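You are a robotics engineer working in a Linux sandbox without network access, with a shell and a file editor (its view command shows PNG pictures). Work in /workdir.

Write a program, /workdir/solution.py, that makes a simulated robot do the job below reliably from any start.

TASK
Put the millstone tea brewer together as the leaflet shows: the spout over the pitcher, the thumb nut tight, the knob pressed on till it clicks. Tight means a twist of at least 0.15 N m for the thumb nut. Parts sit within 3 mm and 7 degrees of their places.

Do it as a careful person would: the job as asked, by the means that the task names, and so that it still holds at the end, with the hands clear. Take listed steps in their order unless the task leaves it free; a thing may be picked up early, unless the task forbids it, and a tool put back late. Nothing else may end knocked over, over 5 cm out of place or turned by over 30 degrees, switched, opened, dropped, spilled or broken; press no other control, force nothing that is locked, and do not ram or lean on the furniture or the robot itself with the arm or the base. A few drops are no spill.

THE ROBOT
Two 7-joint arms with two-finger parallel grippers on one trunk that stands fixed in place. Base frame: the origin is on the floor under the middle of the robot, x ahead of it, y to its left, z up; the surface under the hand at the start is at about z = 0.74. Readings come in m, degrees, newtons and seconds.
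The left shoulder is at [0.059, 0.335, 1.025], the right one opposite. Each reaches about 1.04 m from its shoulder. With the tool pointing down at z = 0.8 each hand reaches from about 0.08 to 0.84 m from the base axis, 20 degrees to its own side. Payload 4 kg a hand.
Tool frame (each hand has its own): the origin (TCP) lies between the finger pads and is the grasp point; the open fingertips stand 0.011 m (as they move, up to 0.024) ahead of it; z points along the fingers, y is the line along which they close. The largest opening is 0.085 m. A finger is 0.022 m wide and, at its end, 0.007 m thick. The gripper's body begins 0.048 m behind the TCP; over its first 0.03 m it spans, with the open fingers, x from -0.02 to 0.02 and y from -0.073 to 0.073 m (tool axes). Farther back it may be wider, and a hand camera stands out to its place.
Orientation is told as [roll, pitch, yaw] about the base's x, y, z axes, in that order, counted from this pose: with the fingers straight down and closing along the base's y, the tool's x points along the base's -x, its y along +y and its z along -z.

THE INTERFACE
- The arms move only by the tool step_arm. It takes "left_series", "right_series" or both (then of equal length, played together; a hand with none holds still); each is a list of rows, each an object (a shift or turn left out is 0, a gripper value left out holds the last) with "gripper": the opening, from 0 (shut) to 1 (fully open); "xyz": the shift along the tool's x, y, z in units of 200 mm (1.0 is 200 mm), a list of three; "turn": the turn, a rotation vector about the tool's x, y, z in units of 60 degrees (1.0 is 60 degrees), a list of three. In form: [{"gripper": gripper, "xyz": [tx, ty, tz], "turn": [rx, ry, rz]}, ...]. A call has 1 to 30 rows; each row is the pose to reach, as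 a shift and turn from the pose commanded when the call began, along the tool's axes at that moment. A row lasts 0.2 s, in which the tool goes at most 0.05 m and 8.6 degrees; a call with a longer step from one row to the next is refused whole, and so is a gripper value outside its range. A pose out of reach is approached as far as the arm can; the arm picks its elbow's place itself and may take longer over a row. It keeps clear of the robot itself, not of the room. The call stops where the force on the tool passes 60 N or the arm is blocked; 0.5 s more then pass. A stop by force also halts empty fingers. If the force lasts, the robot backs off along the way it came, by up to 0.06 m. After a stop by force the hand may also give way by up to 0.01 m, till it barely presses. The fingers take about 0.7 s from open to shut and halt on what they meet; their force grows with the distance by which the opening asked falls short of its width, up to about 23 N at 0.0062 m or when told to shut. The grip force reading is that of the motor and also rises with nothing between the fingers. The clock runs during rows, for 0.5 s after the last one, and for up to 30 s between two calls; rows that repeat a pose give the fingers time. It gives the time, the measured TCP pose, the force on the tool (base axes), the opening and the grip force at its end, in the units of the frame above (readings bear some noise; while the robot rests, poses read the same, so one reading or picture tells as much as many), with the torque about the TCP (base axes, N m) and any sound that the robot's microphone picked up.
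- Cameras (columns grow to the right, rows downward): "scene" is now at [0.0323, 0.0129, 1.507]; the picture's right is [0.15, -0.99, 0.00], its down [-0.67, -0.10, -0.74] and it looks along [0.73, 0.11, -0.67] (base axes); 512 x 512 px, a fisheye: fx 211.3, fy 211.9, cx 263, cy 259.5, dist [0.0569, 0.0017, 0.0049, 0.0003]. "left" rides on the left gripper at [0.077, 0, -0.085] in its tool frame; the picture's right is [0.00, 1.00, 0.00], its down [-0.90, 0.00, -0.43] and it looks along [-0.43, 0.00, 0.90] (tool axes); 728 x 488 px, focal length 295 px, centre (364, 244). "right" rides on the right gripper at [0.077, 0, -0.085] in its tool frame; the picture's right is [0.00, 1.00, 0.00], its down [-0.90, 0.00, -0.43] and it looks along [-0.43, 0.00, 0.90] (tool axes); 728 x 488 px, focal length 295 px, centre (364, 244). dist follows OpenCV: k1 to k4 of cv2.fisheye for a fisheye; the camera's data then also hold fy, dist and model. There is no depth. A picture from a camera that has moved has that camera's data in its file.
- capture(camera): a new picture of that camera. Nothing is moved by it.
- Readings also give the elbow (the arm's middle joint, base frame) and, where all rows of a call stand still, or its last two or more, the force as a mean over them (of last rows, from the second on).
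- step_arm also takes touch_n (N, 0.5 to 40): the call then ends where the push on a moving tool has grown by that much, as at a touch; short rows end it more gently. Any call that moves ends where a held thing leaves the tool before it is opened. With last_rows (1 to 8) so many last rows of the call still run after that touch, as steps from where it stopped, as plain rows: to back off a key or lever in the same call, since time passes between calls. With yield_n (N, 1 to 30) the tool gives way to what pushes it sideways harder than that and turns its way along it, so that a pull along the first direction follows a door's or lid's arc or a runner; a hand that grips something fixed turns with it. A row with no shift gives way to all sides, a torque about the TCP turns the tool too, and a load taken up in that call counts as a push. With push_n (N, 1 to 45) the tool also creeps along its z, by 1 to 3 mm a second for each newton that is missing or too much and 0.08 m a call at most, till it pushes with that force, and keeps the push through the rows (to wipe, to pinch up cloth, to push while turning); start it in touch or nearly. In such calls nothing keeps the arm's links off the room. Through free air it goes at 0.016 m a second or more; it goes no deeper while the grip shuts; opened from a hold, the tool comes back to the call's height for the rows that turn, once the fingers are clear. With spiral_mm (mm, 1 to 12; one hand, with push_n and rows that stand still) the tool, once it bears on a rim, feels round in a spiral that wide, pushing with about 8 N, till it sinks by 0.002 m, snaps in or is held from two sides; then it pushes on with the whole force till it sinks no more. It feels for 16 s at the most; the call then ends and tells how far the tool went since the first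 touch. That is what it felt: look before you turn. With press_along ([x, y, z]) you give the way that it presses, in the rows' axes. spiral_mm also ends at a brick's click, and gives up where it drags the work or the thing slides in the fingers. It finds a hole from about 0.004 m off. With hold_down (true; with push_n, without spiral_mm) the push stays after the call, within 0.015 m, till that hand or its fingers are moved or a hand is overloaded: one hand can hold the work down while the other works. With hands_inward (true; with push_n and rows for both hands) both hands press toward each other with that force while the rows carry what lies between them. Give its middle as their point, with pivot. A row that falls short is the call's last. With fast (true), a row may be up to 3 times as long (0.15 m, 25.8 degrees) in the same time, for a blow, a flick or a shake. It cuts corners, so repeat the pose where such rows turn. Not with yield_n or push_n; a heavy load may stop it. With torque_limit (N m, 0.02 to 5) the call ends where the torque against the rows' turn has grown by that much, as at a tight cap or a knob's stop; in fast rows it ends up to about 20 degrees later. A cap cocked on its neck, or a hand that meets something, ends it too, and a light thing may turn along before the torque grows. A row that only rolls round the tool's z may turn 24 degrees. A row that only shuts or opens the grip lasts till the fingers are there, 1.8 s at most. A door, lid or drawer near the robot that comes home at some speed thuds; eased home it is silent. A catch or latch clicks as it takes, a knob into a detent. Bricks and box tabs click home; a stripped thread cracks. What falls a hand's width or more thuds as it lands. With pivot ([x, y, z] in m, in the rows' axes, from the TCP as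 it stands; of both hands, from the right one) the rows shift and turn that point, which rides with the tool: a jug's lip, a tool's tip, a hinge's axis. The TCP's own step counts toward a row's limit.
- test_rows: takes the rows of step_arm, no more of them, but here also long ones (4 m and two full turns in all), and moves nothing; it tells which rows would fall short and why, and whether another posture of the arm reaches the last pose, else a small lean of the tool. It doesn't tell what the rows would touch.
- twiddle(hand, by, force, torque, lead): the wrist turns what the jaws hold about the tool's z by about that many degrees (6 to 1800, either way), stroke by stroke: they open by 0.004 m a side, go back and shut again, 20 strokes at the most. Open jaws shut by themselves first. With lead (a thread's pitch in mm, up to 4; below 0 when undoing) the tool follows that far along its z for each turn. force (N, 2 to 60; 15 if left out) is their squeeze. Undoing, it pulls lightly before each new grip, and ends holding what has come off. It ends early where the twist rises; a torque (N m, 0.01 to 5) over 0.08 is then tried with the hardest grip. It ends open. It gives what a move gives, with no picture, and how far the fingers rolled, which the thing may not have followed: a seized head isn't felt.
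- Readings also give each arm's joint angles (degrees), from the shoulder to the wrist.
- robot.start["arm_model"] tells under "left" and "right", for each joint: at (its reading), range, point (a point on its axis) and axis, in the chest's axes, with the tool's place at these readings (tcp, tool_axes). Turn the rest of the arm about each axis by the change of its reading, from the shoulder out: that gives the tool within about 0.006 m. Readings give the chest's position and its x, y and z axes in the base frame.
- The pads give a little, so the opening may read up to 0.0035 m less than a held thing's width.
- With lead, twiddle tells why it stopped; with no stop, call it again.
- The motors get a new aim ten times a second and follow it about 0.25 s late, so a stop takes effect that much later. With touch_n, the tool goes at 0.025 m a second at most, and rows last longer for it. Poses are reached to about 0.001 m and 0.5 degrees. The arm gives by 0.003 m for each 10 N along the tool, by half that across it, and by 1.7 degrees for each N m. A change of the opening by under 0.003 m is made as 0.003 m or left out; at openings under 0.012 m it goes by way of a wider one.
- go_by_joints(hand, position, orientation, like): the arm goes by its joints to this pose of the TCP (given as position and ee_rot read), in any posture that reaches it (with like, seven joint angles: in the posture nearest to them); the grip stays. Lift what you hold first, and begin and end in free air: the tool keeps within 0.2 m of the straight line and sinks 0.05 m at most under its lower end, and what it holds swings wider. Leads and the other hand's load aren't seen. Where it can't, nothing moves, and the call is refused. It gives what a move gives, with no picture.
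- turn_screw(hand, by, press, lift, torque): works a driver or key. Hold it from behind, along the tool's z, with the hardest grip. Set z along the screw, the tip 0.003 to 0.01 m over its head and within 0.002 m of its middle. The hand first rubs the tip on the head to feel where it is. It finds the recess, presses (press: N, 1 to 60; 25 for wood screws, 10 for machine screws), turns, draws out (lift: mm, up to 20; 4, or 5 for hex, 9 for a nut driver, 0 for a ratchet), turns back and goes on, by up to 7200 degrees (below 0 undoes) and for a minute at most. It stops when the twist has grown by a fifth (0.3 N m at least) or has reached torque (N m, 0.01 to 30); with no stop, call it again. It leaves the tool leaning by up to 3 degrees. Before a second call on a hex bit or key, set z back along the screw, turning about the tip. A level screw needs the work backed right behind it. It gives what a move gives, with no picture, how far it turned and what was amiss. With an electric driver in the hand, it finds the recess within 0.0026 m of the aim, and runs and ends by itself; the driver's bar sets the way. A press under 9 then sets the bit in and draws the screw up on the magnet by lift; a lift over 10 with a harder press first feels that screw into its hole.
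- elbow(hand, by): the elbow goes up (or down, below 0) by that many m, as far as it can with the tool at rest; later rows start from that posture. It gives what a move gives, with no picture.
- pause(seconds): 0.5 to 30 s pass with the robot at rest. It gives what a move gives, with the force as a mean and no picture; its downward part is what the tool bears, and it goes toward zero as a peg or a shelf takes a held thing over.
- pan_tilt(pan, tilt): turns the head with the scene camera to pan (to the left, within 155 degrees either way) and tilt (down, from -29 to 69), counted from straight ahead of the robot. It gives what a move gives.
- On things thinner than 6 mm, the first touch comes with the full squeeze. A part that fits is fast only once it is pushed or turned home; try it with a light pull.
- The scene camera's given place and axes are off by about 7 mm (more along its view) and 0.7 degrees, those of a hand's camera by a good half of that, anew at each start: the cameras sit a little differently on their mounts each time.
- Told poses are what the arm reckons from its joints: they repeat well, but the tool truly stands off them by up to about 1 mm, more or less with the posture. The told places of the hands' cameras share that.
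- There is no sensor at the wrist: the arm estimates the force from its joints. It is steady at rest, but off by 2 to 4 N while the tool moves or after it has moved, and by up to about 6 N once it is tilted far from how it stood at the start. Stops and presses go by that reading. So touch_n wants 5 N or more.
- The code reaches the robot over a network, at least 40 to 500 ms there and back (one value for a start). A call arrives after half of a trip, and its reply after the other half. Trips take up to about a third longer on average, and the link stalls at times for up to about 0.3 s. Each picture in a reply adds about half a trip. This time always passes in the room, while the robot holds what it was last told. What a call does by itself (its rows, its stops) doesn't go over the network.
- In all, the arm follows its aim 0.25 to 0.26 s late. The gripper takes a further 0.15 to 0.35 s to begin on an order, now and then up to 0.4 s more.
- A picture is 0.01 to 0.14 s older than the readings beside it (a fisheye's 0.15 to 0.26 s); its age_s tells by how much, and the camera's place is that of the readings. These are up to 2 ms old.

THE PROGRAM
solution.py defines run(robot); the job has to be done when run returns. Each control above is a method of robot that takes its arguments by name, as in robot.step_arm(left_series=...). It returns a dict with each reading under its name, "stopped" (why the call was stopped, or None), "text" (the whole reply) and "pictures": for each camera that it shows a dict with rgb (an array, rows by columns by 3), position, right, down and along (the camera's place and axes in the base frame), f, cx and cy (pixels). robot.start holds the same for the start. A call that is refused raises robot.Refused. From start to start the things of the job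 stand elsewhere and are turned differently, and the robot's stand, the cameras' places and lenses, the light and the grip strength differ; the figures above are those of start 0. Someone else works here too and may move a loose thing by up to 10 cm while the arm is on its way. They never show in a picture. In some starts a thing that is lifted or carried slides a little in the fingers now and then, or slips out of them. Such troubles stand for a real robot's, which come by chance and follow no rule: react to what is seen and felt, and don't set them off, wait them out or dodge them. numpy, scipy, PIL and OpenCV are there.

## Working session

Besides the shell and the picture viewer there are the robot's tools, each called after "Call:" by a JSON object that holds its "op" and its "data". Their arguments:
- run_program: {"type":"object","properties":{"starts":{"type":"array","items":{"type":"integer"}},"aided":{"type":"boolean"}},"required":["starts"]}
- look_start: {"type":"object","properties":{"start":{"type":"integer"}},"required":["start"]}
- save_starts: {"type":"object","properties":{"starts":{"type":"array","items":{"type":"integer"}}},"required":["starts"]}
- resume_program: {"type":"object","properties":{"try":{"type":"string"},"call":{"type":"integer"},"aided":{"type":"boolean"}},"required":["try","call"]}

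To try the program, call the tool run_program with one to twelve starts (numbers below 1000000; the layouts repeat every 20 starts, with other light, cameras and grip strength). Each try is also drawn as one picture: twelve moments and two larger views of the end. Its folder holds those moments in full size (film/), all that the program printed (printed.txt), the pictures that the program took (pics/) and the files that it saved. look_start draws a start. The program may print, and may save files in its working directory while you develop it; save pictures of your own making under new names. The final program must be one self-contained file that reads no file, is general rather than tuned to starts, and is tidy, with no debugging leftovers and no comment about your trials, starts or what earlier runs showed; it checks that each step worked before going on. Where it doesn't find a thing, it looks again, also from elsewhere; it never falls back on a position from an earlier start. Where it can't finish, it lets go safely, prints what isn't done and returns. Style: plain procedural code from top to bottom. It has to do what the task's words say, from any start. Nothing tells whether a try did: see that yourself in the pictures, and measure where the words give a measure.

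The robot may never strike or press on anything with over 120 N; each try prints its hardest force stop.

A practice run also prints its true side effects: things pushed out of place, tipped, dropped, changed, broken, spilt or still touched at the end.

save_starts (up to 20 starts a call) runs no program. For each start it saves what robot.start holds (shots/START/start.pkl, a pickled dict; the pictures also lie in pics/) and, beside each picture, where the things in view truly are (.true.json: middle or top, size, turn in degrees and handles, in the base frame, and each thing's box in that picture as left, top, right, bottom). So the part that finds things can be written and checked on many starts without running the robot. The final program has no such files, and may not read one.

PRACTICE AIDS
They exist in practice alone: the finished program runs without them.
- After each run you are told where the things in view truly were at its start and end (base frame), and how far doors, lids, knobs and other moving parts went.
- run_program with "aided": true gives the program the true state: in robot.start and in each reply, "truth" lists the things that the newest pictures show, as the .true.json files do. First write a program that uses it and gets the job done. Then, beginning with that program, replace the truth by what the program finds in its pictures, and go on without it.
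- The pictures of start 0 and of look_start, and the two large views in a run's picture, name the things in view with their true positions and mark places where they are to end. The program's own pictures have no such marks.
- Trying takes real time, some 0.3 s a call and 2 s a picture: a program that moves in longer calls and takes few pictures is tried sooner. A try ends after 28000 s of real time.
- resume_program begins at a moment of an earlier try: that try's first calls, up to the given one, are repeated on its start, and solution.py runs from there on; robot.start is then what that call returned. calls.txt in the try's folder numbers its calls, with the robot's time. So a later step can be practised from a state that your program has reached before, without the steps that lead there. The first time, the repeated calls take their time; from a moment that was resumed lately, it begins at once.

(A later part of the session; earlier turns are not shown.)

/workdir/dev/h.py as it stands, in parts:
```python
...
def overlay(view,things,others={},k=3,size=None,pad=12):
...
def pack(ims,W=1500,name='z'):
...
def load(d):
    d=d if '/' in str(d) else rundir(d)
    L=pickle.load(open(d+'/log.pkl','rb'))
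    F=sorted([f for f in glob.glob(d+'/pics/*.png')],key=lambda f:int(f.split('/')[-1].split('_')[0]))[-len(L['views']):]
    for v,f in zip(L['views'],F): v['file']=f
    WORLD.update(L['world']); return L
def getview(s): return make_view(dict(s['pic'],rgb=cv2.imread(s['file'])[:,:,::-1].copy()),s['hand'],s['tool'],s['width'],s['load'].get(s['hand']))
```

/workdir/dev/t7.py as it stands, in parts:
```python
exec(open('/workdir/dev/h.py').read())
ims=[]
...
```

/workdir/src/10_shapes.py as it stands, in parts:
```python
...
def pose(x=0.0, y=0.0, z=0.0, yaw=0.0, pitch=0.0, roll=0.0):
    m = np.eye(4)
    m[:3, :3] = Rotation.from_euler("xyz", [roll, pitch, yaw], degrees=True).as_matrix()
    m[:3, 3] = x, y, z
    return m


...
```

```bash
cd /workdir; sed -e "s/'name': '[a-z ]*', //g; s/'size': \[[^]]*\], //g; s/array//g; s/  */ /g" runs/012*/dbg.txt | grep -v " aim " | cut -c1-420
```

```text
#30 v8 MARK pillar 43.3
#30 v8 plan pillar left 138.4 89.01
#36 v10 relocate pillar [545.38 281.53 740.15 48.31 0.01] 0.65 [ 1.06 -0.05 0.09 -0. 0. -0.09] [([ 0.31, -0.19, -0.57]), ([0. , 0.12, 0.47])]
#43 v11 grip pillar 40.5 [-0.25 0.25 -0.1 -0.19 0.21 0.39] [-0.61 0.1 -0.1 -0.2 0.21 1.07] [-0.56 0.06 -2.39 0.04 -1.56 0.29] 0.49
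#50 v13 check pillar 40.5 [ 0.94 0.06 0.15 0.06 -0.06 -0.12] 0.32 0.54
#50 v13 relocate base [472.59 118.89 740.08 -91.08 0. ] 0.92 [ 0.48 -0.03 0.08 0. -0. -0.09] [([0.09, 0.18, 0.04]), ([-0.02, -0.19, 0.05])]
 #54 step_arm {'touch_n': 6} [0.4736, 0.182, 0.8237] [-0.4, -0.2, 2.7] [0.08, -0.2, 0.12] 0.0405 stopped in row 7 (left hand): touch
#54 v13 down [ 0.09 0.12 -0.93 0.09 -0.1 -0.19]
#54 v13 MARK down pillar 92.6
#56 v14 check pillar 40.5 [ 0.23 -0.21 -0.1 0.04 -0.32 -0.23] 0.5 0.6
#64 v16 inspect pillar [-0.14 0.41 -0.49 0.97 -0.08 2.21] 0.69 {'centre': [0.474, 0.183, 0.796], 'yaw': 1.0, 'tilt': 0, 'foot_top_z': [0.748, 0.844]}
#64 v16 relocate pillar [473.7 182.04 750.47 -91.08 0.01] 0.65 [-0.11 -0.84 -0.03 0. -0. 0. ] [([ 0.01, -0.27, 1.37]), ([-0.07, 0.31, -0.98])]
#64 v16 MARK pitcher 103.1
#64 v16 plan pitcher left -131.63 138.92
#71 v18 relocate pitcher [466.03 291.73 740.24 -91.37 0.01] 0.77 [ 0.58 -0.05 0.15 0. -0. 0.26] [([ 0.03, 0.12, -0.05]), ([-0.05, 0.03, 0.96])]
#78 v19 grip pitcher 48.4 [-0.59 0.12 0.45 -0.2 -0.19 -0.03] [-0.12 -0.04 0.45 -0.2 -0.2 0.23] [ 0.82 0.29 -0.94 -0.18 0.03 -0.19] 0.5
#86 v21 check pitcher 48.4 [-0.51 0.04 0.77 0. -0.15 -0.23] 0.56 0.61
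#86 v21 relocate base [473. 118.86 740.08 -91.06 0. ] 0.84 [ 0.41 -0.03 0.08 -0. 0. 0.03] [([ 0.03, 0.03, -0.03]), ([-0.04, -0.02, 0.02])]
 #90 step_arm {'touch_n': 6} [0.4736, 0.103, 0.7897] [-2.3, 0.1, 3.1] [0.05, -0.44, 0.07] 0.0484 stopped in row 6 (left hand): touch
#90 v21 down [ 0.97 0.04 0.19 -0.36 0.04 0.03]
#90 v21 MARK down pitcher 140.1
#92 v22 check pitcher 48.4 [ 0.88 -0.23 -0.23 0.19 0.32 -0.32] 0.6 0.71
#100 v24 inspect pitcher [ 1.57 -0.51 0.71 -0.23 -1.3 1.1 ] 0.61 {'centre': [0.472, 0.103, 0.778], 'yaw': -180.0, 'tilt': 0, 'foot_top_z': [0.754, 0.802]}
#100 v24 relocate pitcher [473.19 102.81 754.04 178.8 0. ] 0.63 [ 0.48 -0.05 0.04 0. 0. -0.14] [([-0.07, 0.11, -0.08]), ([ 0.08, -0.25, -1.38])]
#100 v24 MARK cup 150.5
#100 v24 plan cup left 0.18 78.94
#107 v26 relocate cup [568.12 43.46 740.13 0.18 0.01] 0.79 [ 0.05 0.49 0.11 0. -0. -0. ] [([-0.48, -0.51, -0.01]), ([0.13, 0.06, 0.01])]
#114 v27 grip cup 47.5 [-0.11 0.06 0.15 -0.1 0.2 0.22] [ 0.07 -0.25 0.15 -0.11 0.2 0.23] [ 0.06 -0.04 -0.2 0.13 -0.41 0. ] 0.68
#121 v29 check cup 47.5 [-0.48 0.08 -0. 0.06 -0.41 0.01] 0.65 0.68
#121 v29 relocate base [472.7 118.76 740.04 -90.98 0. ] 0.87 [-0.3 -0.1 0.04 0. -0. 0.07] [([-0.1 , -0.03, 0.01]), ([ 0.12, 0.07, -0.02])]
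#125 v29 down [ 0.1 -0.16 0.02 -0.14 0.34 0.06]
#125 v29 MARK down cup 187.3
#127 v30 check cup 47.3 [-0.58 -0.2 -0.14 1.01 -0.94 0.16] 0.67 0.69
#135 v32 inspect cup [ 0.73 0. 0.11 0.53 -0.21 1.37] 0.88 {'centre': [0.472, 0.039, 0.768], 'yaw': 163.0, 'tilt': 0, 'foot_top_z': [0.754, 0.782]}
#135 v32 relocate cup [471.97 38.55 754.11 -90.98 0.01] 0.63 [ 0.65 -0.22 0.11 0. -0. 0. ] [([-0.03, 0.01, 2.96]), ([0.02, 0.01, 0.3 ])]
#135 v32 MARK bed 197.5
#135 v32 plan bed right -20.37 -81.08
#163 v40 relocate bed [286.33 340.48 740.08 -30.22 0.01] 0.78 [ 0.03 0.05 -0.02 0. -0.01 0.32] [([ 0.08, -0.08, -0.01]), ([-0.08, 0.08, 0.19])]
#170 v41 grip bed 5.5 [ 0.59 -0.11 0.63 0.19 0.2 -0.08] [ 0.52 -0.85 0.63 0.18 0.19 0.17] [-0.47 0.11 -0.06 -0.33 -1.17 0.88] 0.75
#177 v43 check bed 5.5 [ 0.13 0.33 -0.11 1.22 0.29 0.06] 0.68 0.74
#177 v43 relocate pillar [473.95 183.07 750.53 -90.11 0.01] 0.72 [ 0.17 0.75 0.03 -0. -0. -0.15] [([-0.02, -0.04, -0.69]), ([ 0.22, -0.11, 0.01])]
 #181 step_arm {'touch_n': 6} [0.4317, 0.175, 0.8595] [-2.6, -0.1, 0.1] [0.05, -0.32, -0.02] 0.0055 stopped in row 13 (right hand): touch
#181 v43 down [-0.18 -0.37 2.3 -0.11 -0.03 -0.16]
#181 v43 MARK down bed 273.7
 #182 step_arm {'push_n': 8, 'spiral_mm': 3} [0.4311, 0.1743, 0.854] [-1.6, -2.2, 5.7] [0.12, -0.36, -0.07] 0.0055 the right tool went since the first touch: [-0.0003, -0.0009, -0.0009]
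#182 v43 spiral [-0.68 1. -2.52 0.56 -0.82 2.14]
#184 v44 check bed 5.5 [-0.43 0.53 -1.2 0.1 -1.33 1. ] 0.49 0.69
#192 v46 inspect bed [ 0.26 0.28 -2.25 -0.41 -0.78 1.59] 0.83 {'centre': [0.474, 0.172, 0.832], 'yaw': -89.0, 'tilt': 0, 'foot_top_z': [0.822, 0.842]}
#192 v46 relocate bed [473.73 184.01 824.1 -88.87 0.01] 0.66 [-0.22 0.94 -0.2 0. -0. 1.24] [([-0.05, 0.12, -0.05]), ([ 0.08, -0.2 , 0.14])]
#192 v46 MARK washer 302.3
#192 v46 plan washer right -65.32 -80.11
#198 v48 relocate washer [331.47 203.61 765.94 -5.32 0. ] 0.89 [ 0.19 0.36 -0.04 -0. 0. 0. ] [([ 0.05, -0.03, 0. ]), ([-0.05, 0.04, 0. ])]
#205 v49 grip washer 28.8 [-0.15 0.04 -0.07 -0.1 0.1 0.12] [-0.08 0.45 -0.07 -0.1 0.1 0.12] [ 0.09 0.02 -0.09 -0.04 0.22 0. ] 0.59
#212 v51 check washer 28.8 [-0.48 0.12 1.03 0.03 -0.86 0. ] 0.47 0.54
#212 v51 relocate pillar [474.12 184.2 750.47 -90.04 0.01] 0.26 [ 0.17 1.13 -0.04 -0. 0. 0.07] [([-0.09, -0.1 , 0.43]), ([-0.17, 0.37, 0.61])]
#212 v51 PARENT NOT SEEN
#216 v51 down [ 0.1 -0.06 -3.16 0.07 -0.16 0.19]
#216 v51 MARK down washer 332.9
#218 v52 check washer 28.8 [ 0.43 -0.05 -0.85 0.08 0.43 -0. ] 0.44 0.44
#226 v54 inspect washer [-0.15 -0.02 -2.56 0.15 -0.05 -0.94] 0.85 {'centre': [0.473, 0.184, 0.83], 'yaw': 75.0, 'tilt': 0, 'foot_top_z': [0.828, 0.833]}
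#226 v54 relocate washer [473.87 183.07 830.32 -90.11 0.01] 0.69 [-0.07 0.01 0.01 0. 0. -0. ] [([-0.13, -0.63, 0. ]), ([0.06, 0.08, 0.5 ])]
#226 v54 MARK nut 342.9
#226 v54 plan nut left 138.17 109.89
#234 v56 relocate nut [411.77 374.08 740.07 -1.83 0. ] 0.9 [ 0.24 0.85 0.03 0. 0. -0. ] [([-0.14, -0.24, 0. ]), ([ 0.01, 0.11, -0.01])]
#241 v57 grip nut 25.3 [-0.09 0. 0.63 -0. 0. 0.03] [-0.13 -0.17 0.63 -0. -0. 0.03] [-1.03 -0.01 0.95 0.03 -1.43 0.01] 0.66
#248 v59 check nut 25.3 [ 0.03 0.3 0.48 0.08 -0.06 0.02] 0.65 0.7
#248 v59 relocate pillar [473.94 182.86 750.49 -90.11 0.01] 0.0 [-0.01 -0.2 -0.01 -0. 0. -0. ] [([-0.03, 0.05, -0. ]), ([ 0.26, -0.73, 0. ])]
#248 v59 PARENT NOT SEEN
 #252 step_arm {'touch_n': 6} [0.4739, 0.1831, 0.8664] [-0.6, 0.5, 3.0] [-0.12, -0.04, 0.01] 0.0253 stopped in row 9 (left hand): touch
#252 v59 down [ 0.12 0.23 3.54 0.03 -0.09 0.09]
#252 v59 MARK down nut 384.0
 #255 twiddle {'hand': 'left', 'by': 1800, 'force': 20, 'torque': 0.2, 'lead': 1.0} [0.4741, 0.1835, 0.8641] [-1.1, -0.2, 1.2] [0.05, -0.15, -0.04] 0.0385 fingers rolled: 880.0 | strokes: 6
#255 v60 twiddle [ 0.19 -0.08 1.24 0.06 -0.94 -159.81] 448.2
#257 v61 {'centre': [0.474, 0.183, 0.843], 'yaw': -3.0, 'tilt': 0, 'foot_top_z': [0.836, 0.849]} {'centre': [0.472, 0.119, 0.749], 'yaw': -91.0, 'tilt': 0, 'foot_top_z': [0.74, 0.758]} {'centre': [0.474, 0.183, 0.796], 'yaw': -3.0, 'tilt': 0, 'foot_top_z': [0.748, 0.844]} {'centre': [0.473, 0.172, 0.832], 'yaw': -92.0, 'tilt': 0, 'foot_top_z': [0.822, 0.842]}
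 #258 twiddle {'hand': 'left', 'by': 1800, 'force': 20, 'torque': 0.2, 'lead': 1.0} [0.4746, 0.1845, 0.861] [-0.6, -1.3, 2.3] [0.23, -0.06, -0.14] 0.0385 fingers rolled: 720.0 | strokes: 5
#258 v61 twiddle [ 0.32 0.98 -1.86 -0.97 -0.56 -159.31] 509.1
#260 v62 {'centre': [0.474, 0.184, 0.841], 'yaw': -3.0, 'tilt': 0, 'foot_top_z': [0.834, 0.847]} {'centre': [0.472, 0.119, 0.749], 'yaw': -91.0, 'tilt': 0, 'foot_top_z': [0.74, 0.758]} {'centre': [0.474, 0.184, 0.796], 'yaw': -3.0, 'tilt': 0, 'foot_top_z': [0.748, 0.844]} {'centre': [0.473, 0.172, 0.832], 'yaw': -92.0, 'tilt': 0, 'foot_top_z': [0.822, 0.842]}
 #261 twiddle {'hand': 'left', 'by': 1800, 'force': 20, 'torque': 0.2, 'lead': 1.0} [0.475, 0.1848, 0.8588] [-1.6, -1.3, 1.3] [0.22, -0.15, -0.02] 0.0385 fingers rolled: 553.0 | strokes: 6 | stopped: the twist at the wrist rose to the torque asked for
#261 v62 twiddle [ 1.14 1.69 -4.06 -0.44 0.1 -12.01] 575.1
#263 v63 {'centre': [0.474, 0.183, 0.839], 'yaw': 144.0, 'tilt': 0, 'foot_top_z': [0.833, 0.846]} {'centre': [0.472, 0.12, 0.749], 'yaw': -91.0, 'tilt': 0, 'foot_top_z': [0.74, 0.758]} {'centre': [0.474, 0.183, 0.796], 'yaw': 0.0, 'tilt': 0, 'foot_top_z': [0.748, 0.844]} {'centre': [0.474, 0.172, 0.832], 'yaw': -89.0, 'tilt': 0, 'foot_top_z': [0.822, 0.842]}
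#271 v65 inspect nut [-0.08 -0.2 -2.63 0.42 0.85 -0.01] 0.87 {'centre': [0.474, 0.183, 0.839], 'yaw': 144.0, 'tilt': 0, 'foot_top_z': [0.833, 0.846]}
#271 v65 relocate nut [474.18 182.26 835.28 -90.11 0.01] 0.81 [ 0.24 -0.8 -0.02 -0. 0. -0. ] [([ 0.08, -0.77, -0.01]), ([-0.01, 0.29, 0.27])]
#271 v65 MARK bowl 585.9
#271 v65 plan bowl left -157.97 129.89
#277 v67 relocate bowl [483.85 -67.47 740.52 161.69 0.01] 0.82 [-0.49 0.23 0.12 0. 0.01 -0.35] [([ 0.03, -0.05, -0.1 ]), ([0.1 , 0.11, 0.29])]
#284 v68 grip bowl 59.6 [-0.33 0.08 0.6 -0.09 -0.31 -0.09] [-0.13 0.07 0.6 -0.08 -0.3 -0.08] [ 0.3 0. -0.03 0.03 0.3 -0. ] 0.61
#291 v70 check bowl 59.6 [ 0.18 0.04 -0.61 -0.13 -0.43 -0. ] 0.64 0.6
#291 v70 relocate pillar [473.85 182.45 750.5 -90.11 0.01] 0.0 [-0.1 -0.61 -0. 0. 0. 0. ] [([ 0.01, -0. , 0. ]), ([0., 0., 0.])]
#291 v70 PARENT NOT SEEN
#295 v70 down [-0.03 0.23 -2.1 0. -0.01 0.2 ]
#295 v70 MARK down bowl 620.5
#297 v71 check bowl 59.6 [-0.15 -0.16 0.02 -0.11 -0.07 0.03] 0.64 0.66
#305 v73 inspect bowl [ 0.12 0.09 -1.84 0.28 0.11 -0.44] 0.84 {'centre': [0.474, 0.195, 0.859], 'yaw': 89.0, 'tilt': 0, 'foot_top_z': [0.828, 0.89]}
#305 v73 relocate bowl [474.46 182.36 830.12 89.78 0. ] 0.72 [ 0.52 -0.71 -0.18 0. 0. -0.1 ] [([-0.09, 0.15, 0.21]), ([-0.08, -0.07, -0.14])]
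#305 v73 MARK basket 630.7
#305 v73 plan basket left 129.81 159.78
#311 v75 relocate basket [312.14 27.45 740.02 -0.19 0.01] 0.75 [ 0.08 0.25 -0.05 -0. -0. -0. ] [([-0.05, -0.07, 1.42]), ([ 0.07, 0.06, -4.56])]
#318 v76 grip basket 56.1 [-0.07 0. -0.78 -0. 0. 0.19] [-0.11 -0.08 -0.78 -0. 0.01 0.19] [-0.3 -0.1 0.52 -0.07 0.01 0. ] 0.58
#325 v78 check basket 56.1 [-0.8 0.15 0.47 0.07 -0.96 0.02] 0.66 0.69
#325 v78 relocate bowl [473.84 183.14 830.12 89.52 0. ] 0.73 [-0.63 0.78 -0.18 -0.01 -0. -0.26] [([-0.04, 0.12, -0.11]), ([ 0.37, -0.19, 0.57])]
#329 v78 down [ 0.3 -0.45 -1.53 -0.03 0.22 -0.11]
#329 v78 MARK down basket 664.6
#331 v79 check basket 56.1 [ 0.12 0.18 -0.14 -0.17 0.17 0. ] 0.6 0.6
#339 v81 inspect basket [ 0.62 -0.4 -1.44 0.53 -0.64 -0.34] 0.83 {'centre': [0.474, 0.183, 0.88], 'yaw': -98.0, 'tilt': 0, 'foot_top_z': [0.862, 0.899]}
#339 v81 relocate basket [474.39 182.39 863.86 89.52 0. ] 0.75 [ 0.56 -0.75 -0.14 -0. -0. -0. ] [([ 0.05, -0.01, 1.46]), ([-0.09, 0.1 , 3.67])]
#339 v81 MARK lid 674.9
#339 v81 plan lid left 94.32 129.52
#345 v83 relocate lid [ 345.36 -145.25 740.13 4.32 0. ] 0.67 [-0.11 0.17 -0.02 -0. -0. 0. ] [([ 0.05, -0.02, 0. ]), ([-0.01, 0.02, -0.3 ])]
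#352 v84 grip lid 57.2 [-0.34 0. 0.37 -0. 0. -0.32] [ 0.2 -0.18 0.38 -0. 0.01 -0.32] [-0.2 0.04 0.38 -0.12 0. -0. ] 0.67
#360 v86 check lid 57.2 [-0.74 0.25 0.05 -0.08 -0.26 -0. ] 0.56 0.72
#360 v86 relocate basket [474.2 182.23 864.02 89.52 0.01] 0.77 [-0.19 -0.17 0.01 0. -0. -0. ] [([ 0.07, -0.06, -1.66]), ([-0.17, -0.03, 0.09])]
#364 v86 down [ 0.18 0.4 -1.17 0.14 -0.01 -0. ]
#364 v86 MARK down lid 710.0
#366 v87 check lid 57.2 [-0.24 0.27 -0.03 -0.1 0.01 0. ] 0.59 0.64
#374 v89 inspect lid [-0.42 0.26 -1.14 0.6 -0.85 1.43] 0.74 {'centre': [0.473, 0.183, 0.904], 'yaw': 65.0, 'tilt': 0, 'foot_top_z': [0.892, 0.916]}
#374 v89 relocate lid [473.74 182.14 893.34 89.51 0.01] 0.69 [-0.46 -0.09 -0.16 -0. -0. -0.01] [([ 0.32, -0.13, 7.88]), ([-0.13, -0.02, 7.27])]
#374 v89 MARK handle 719.9
#374 v89 plan handle left 59.52 89.52
#380 v91 relocate handle [382.49 38.52 740.09 -0.48 0. ] 0.79 [-0.43 0.24 0.02 0. 0. 0. ] [([-0.14, -0.13, 0.02]), ([ 0.15, 0.18, -0.02])]
#387 v92 grip handle 14.1 [ 0.91 -0.1 0.42 0.1 0.5 -0.21] [ 1.13 0.08 0.42 0.1 0.5 -0.21] [-1.44 0.07 2.34 -0.35 0.61 0.06] 0.55
#395 v94 check handle 14.1 [ 1.05 0.11 -2.24 0.07 -0.97 -0. ] 0.64 0.65
#395 v94 relocate bowl [473.63 182.99 830.26 89.28 0. ] 0.7 [-0.21 -0.15 -0.05 0. -0. -0.24] [([-0.18, -0.1 , -0.31]), ([0.59, 0.26, 0.77])]
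 #399 step_arm {'touch_n': 6} [0.4754, 0.2301, 0.9249] [-0.9, -0.9, 3.9] [0.19, -0.21, 0.1] 0.0141 stopped in row 11 (left hand): touch
#399 v94 down [0.71 0.52 0.5 0.07 0.13 0.23]
#399 v94 MARK down handle 755.1
#401 v95 check handle 14.1 [-0.89 -0.11 1.74 0.03 0.68 -0. ] 0.29 0.31
#409 v97 inspect handle [ 0.4 -0.81 -2.19 -2.25 0.22 -0. ] 0.78 {'centre': [0.475, 0.229, 0.894], 'yaw': -140.0, 'tilt': 0, 'foot_top_z': [0.868, 0.921]}
#409 v97 relocate handle [474.77 227.73 869.77 89.28 0. ] 0.72 [ 0.58 0.75 -0.03 0. 0. -0. ] [([-0.01, -0.72, -0. ]), ([ 0.03, 0.12, -0.01])]
#409 v97 MARK knob 765.6
#409 v97 plan knob left 100.03 129.51
#415 v99 relocate knob [396.2 -69.63 740.02 0.03 0. ] 0.78 [-0.11 0.23 -0.01 -0. -0. -0. ] [([-0.07, 0.03, -0. ]), ([ 0.1 , -0.11, 0. ])]
#422 v100 grip knob 19.6 [ 0.06 -0.05 0.43 0.1 0.2 0.17] [ 0.36 -0.07 0.42 0.1 0.2 0.17] [ 0.74 -0.03 -0.81 0.1 0.24 -0.01] 0.52
#430 v102 check knob 19.6 [ 0.01 -0.12 -0.14 0.15 -0.04 -0.01] 0.61 0.61
#430 v102 relocate lid [473.61 183.2 893.4 89.51 0.01] 0.68 [-0.13 1.06 -0.1 0. -0. -0. ] [([ 0.12, -0.03, 7.16]), ([ 0.06, -0. , -1.38])]
 #434 step_arm {'touch_n': 6} [0.473, 0.1836, 0.9399] [-0.5, -1.1, 3.4] [0.34, -0.04, -0.06] 0.0196 stopped in row 7 (left hand): touch
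#434 v102 down [-0.43 0.21 -0.57 0. 0.01 -0.08]
#434 v102 MARK down knob 799.7
 #437 step_arm {'push_n': 28, 'spiral_mm': 2} [0.4729, 0.1845, 0.9396] [1.1, -2.6, 9.1] [0.09, -0.15, 0.01] 0.0196 the left tool went since the first touch: [-0.0008, 0.0009, -0.0001]
#437 v103 press [-0.43 0.98 -0.87 -0.23 -0.18 -1.28]
#447 v106 inspect knob [-0.48 1.07 -0.45 -0.54 -0.66 -0.61] 0.76 {'centre': [0.473, 0.185, 0.919], 'yaw': 21.0, 'tilt': 0, 'foot_top_z': [0.909, 0.929]}
#447 v106 relocate knob [472.98 184.37 909.77 89.51 0.01] 0.76 [-0.62 1.17 -0.03 -0. -0. -0. ] [([ 0.17, -0.24, 0. ]), ([-0.04, 0.04, -0. ])]
```

View /workdir/runs/012_start3/film.png

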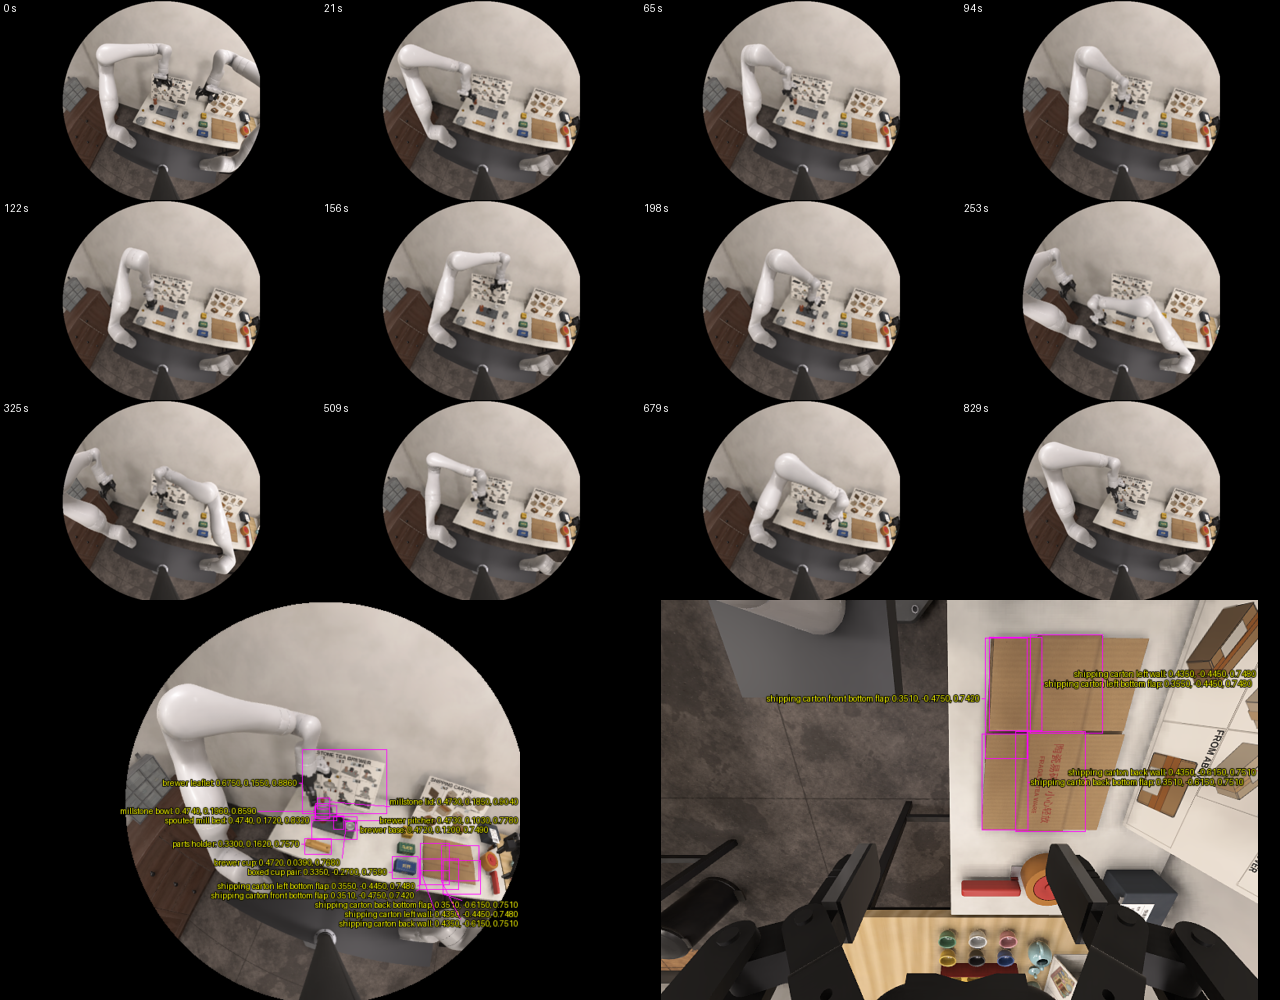

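```bash
cd /workdir && cat > dev/t8.py <<'E'
exec(open('/workdir/dev/h.py').read())
L=load(sys.argv[1]); ims=[]
for k in map(int,sys.argv[2:]):
    m=cv2.imread(L['views'][k]['file'])[::-1,::-1][20:340,214:514]
    m=(255*(m/255)**.75).astype('u1').copy(); cv2.putText(m,str(k),(5,310),0,.6,(0,0,255),2); ims.append(m)
pack(ims)
E
python3 dev/t8.py 12 11 12 13 21 29 41 42 43 50 51 58 59 69 70 78 86 92 94 102 104
```

```text
(no output)
```

View /workdir/pics/z.png

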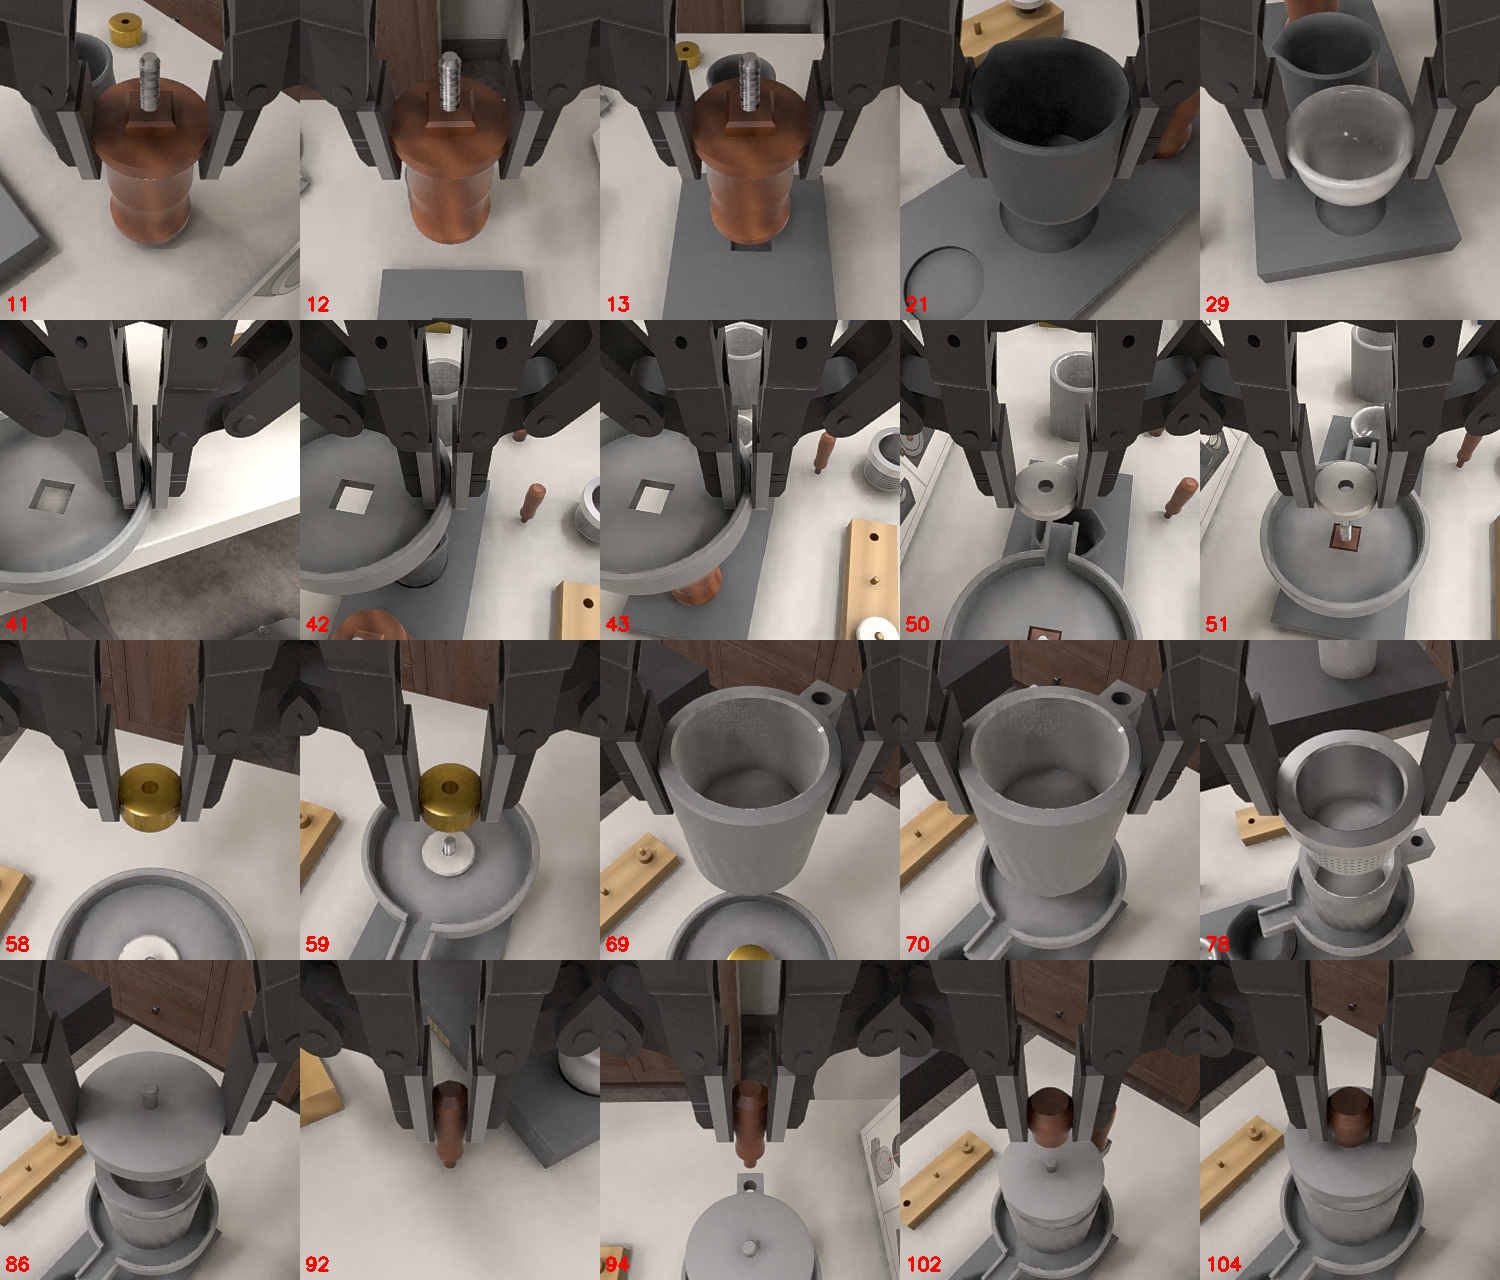

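```bash
cd /workdir && cat dev/dims.py; cat > dev/t9.py <<'E'
exec(open('/workdir/dev/h.py').read())
L=load(12); ims=[]
for k,p in ((10,pose(545.2,281.6,740,49)),(11,pose(545.2,281.6,740,49)),(15,pose(473.8,183,748,-89)),(16,pose(473.8,183,748,-89)),(31,pose(473.8,183,748,-89)),(32,pose(473.8,183,748,-89)),(23,pose(473.8,183,748,-89)),(24,pose(473.8,183,748,-89))):
    v=getview(L['views'][k]); v['held']={}
    ims.append(overlay(v,{'pillar':p},size=520))
pack(ims)
E
python3 dev/t9.py
```

```text
from h import *
def dims(n,VW,reach=2.5,zs=.3):
    rows=[];keys={}
    for i,(v,w,O) in enumerate(VW):
        P,N=outline(v,n,w,O)
        if not len(P): continue
        miss,rates=edge_equations(v,P,N,reach); ag=agreement(v,project(v,P)[None],N)[0]
        Q=apply(inverse(w),P); G=rates@w[:3,:3]; sh=SHAPES[n]
        for q,g,m,a in zip(Q,G,miss,ag):
            d=np.linalg.norm(sh['points']-q,axis=1); j=d.argmin(); r=np.hypot(*q[:2]); e=np.r_[q[:2]/r,0]; t=sh['tangents'][j]
            if d[j]>1e-4: key=('s',0,round(q[2]/8)*8); c=(g@e,0)
            elif any(abs(np.hypot(q[0]-b[0],q[1])-b[1])<1e-3 for b in sh.get('bores',[])):
                b=[b for b in sh['bores'] if abs(np.hypot(q[0]-b[0],q[1])-b[1])<1e-3][0]; key=('bore-x,z',b[0],round(q[2],1)); c=(g[0],g[2])
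            elif 'profile' in sh and any(abs(r-p[0])<1e-3 and abs(q[2]-p[1])<1e-3 for p in sh['profile']): key=('c',round(r,1),round(q[2],1)); c=(g@e,g[2])
            elif abs(t[0])>.9999: key=('y',round(abs(q[1]),1),round(q[2],1)); c=(g[1]*np.sign(q[1]),g[2])
            elif abs(t[1])>.9999: key=('x',round(abs(q[0]),1),round(q[2],1)); c=(g[0]*np.sign(q[0]),g[2])
            else: key=('o',0,0); c=(g@e,0)
            rows.append((i,keys.setdefault(key,len(keys)),c,np.r_[g,np.radians(np.cross(q,g)[2])],m,a))
    K=len(keys);V=len(VW);A=np.zeros((len(rows),2*K+4*V+4))
    for j,(i,k,c,g,m,a) in enumerate(rows): A[j,2*k:2*k+2]=c; A[j,2*K+4*i:2*K+4*i+4]=g; A[j,-4:]=g
    pr=np.diag(.7/np.r_[[2.]*(2*K),[.3,.3,zs,.1]*V,5,5,.05,5])
    A=np.vstack([A,pr]); x=np.linalg.lstsq(A,np.r_[[r[4] for r in rows],np.zeros(len(pr))],rcond=None)[0]; sd=.7*np.sqrt(np.diag(np.linalg.inv(A.T@A)))
    out=[]
    for key,k in sorted(keys.items(),key=lambda a:(a[0][0],a[0][2])):
        a=[r[5] for r in rows if r[1]==k]
        if len(a)>25 and sd[2*k]<.6: out.append(f"{key[0]}({key[1]:g},{key[2]:g}):{x[2*k]:+.1f}"+(f",{x[2*k+1]:+.1f}" if sd[2*k+1]<.7 else '')+f"[{np.mean(a):.1f}]")
    print(n,' '.join(out))
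if __name__=='__main__':
    WORLD['mount']=pickle.load(open('dev/m17.pkl','rb'))
    L=pickle.load(open('runs/010_start17/shots.pkl','rb'))
    T=truth_poses([t for s in L for t in s['truth']]); T.pop('leaflet')
    VV=[shot_view(s) for s in L]; ims=[]
    calibrate('left',VV[1::2],T); print(offset(np.eye(4),WORLD['mount']['left']))
    for n in T:
        if n=='holder' or sys.argv[1:] and n not in sys.argv: continue
        V=[v for v in VV if np.linalg.norm(v['told'][:3,3]-T[n][:3,3])<250]
        w=refine(V,n,T[n],[5,5,.01,.01,.01,10],T)
        dims(n,[(v,w,T) for v in V])
        for v,s in list(zip(VV,L))[1::2]:
            if s['tag'].endswith(n): ims.append(overlay(v,{n:refine([v],n,w,[.5,.5,.3,.01,.01,.01],T)},T,size=370))
    pack(ims)
```

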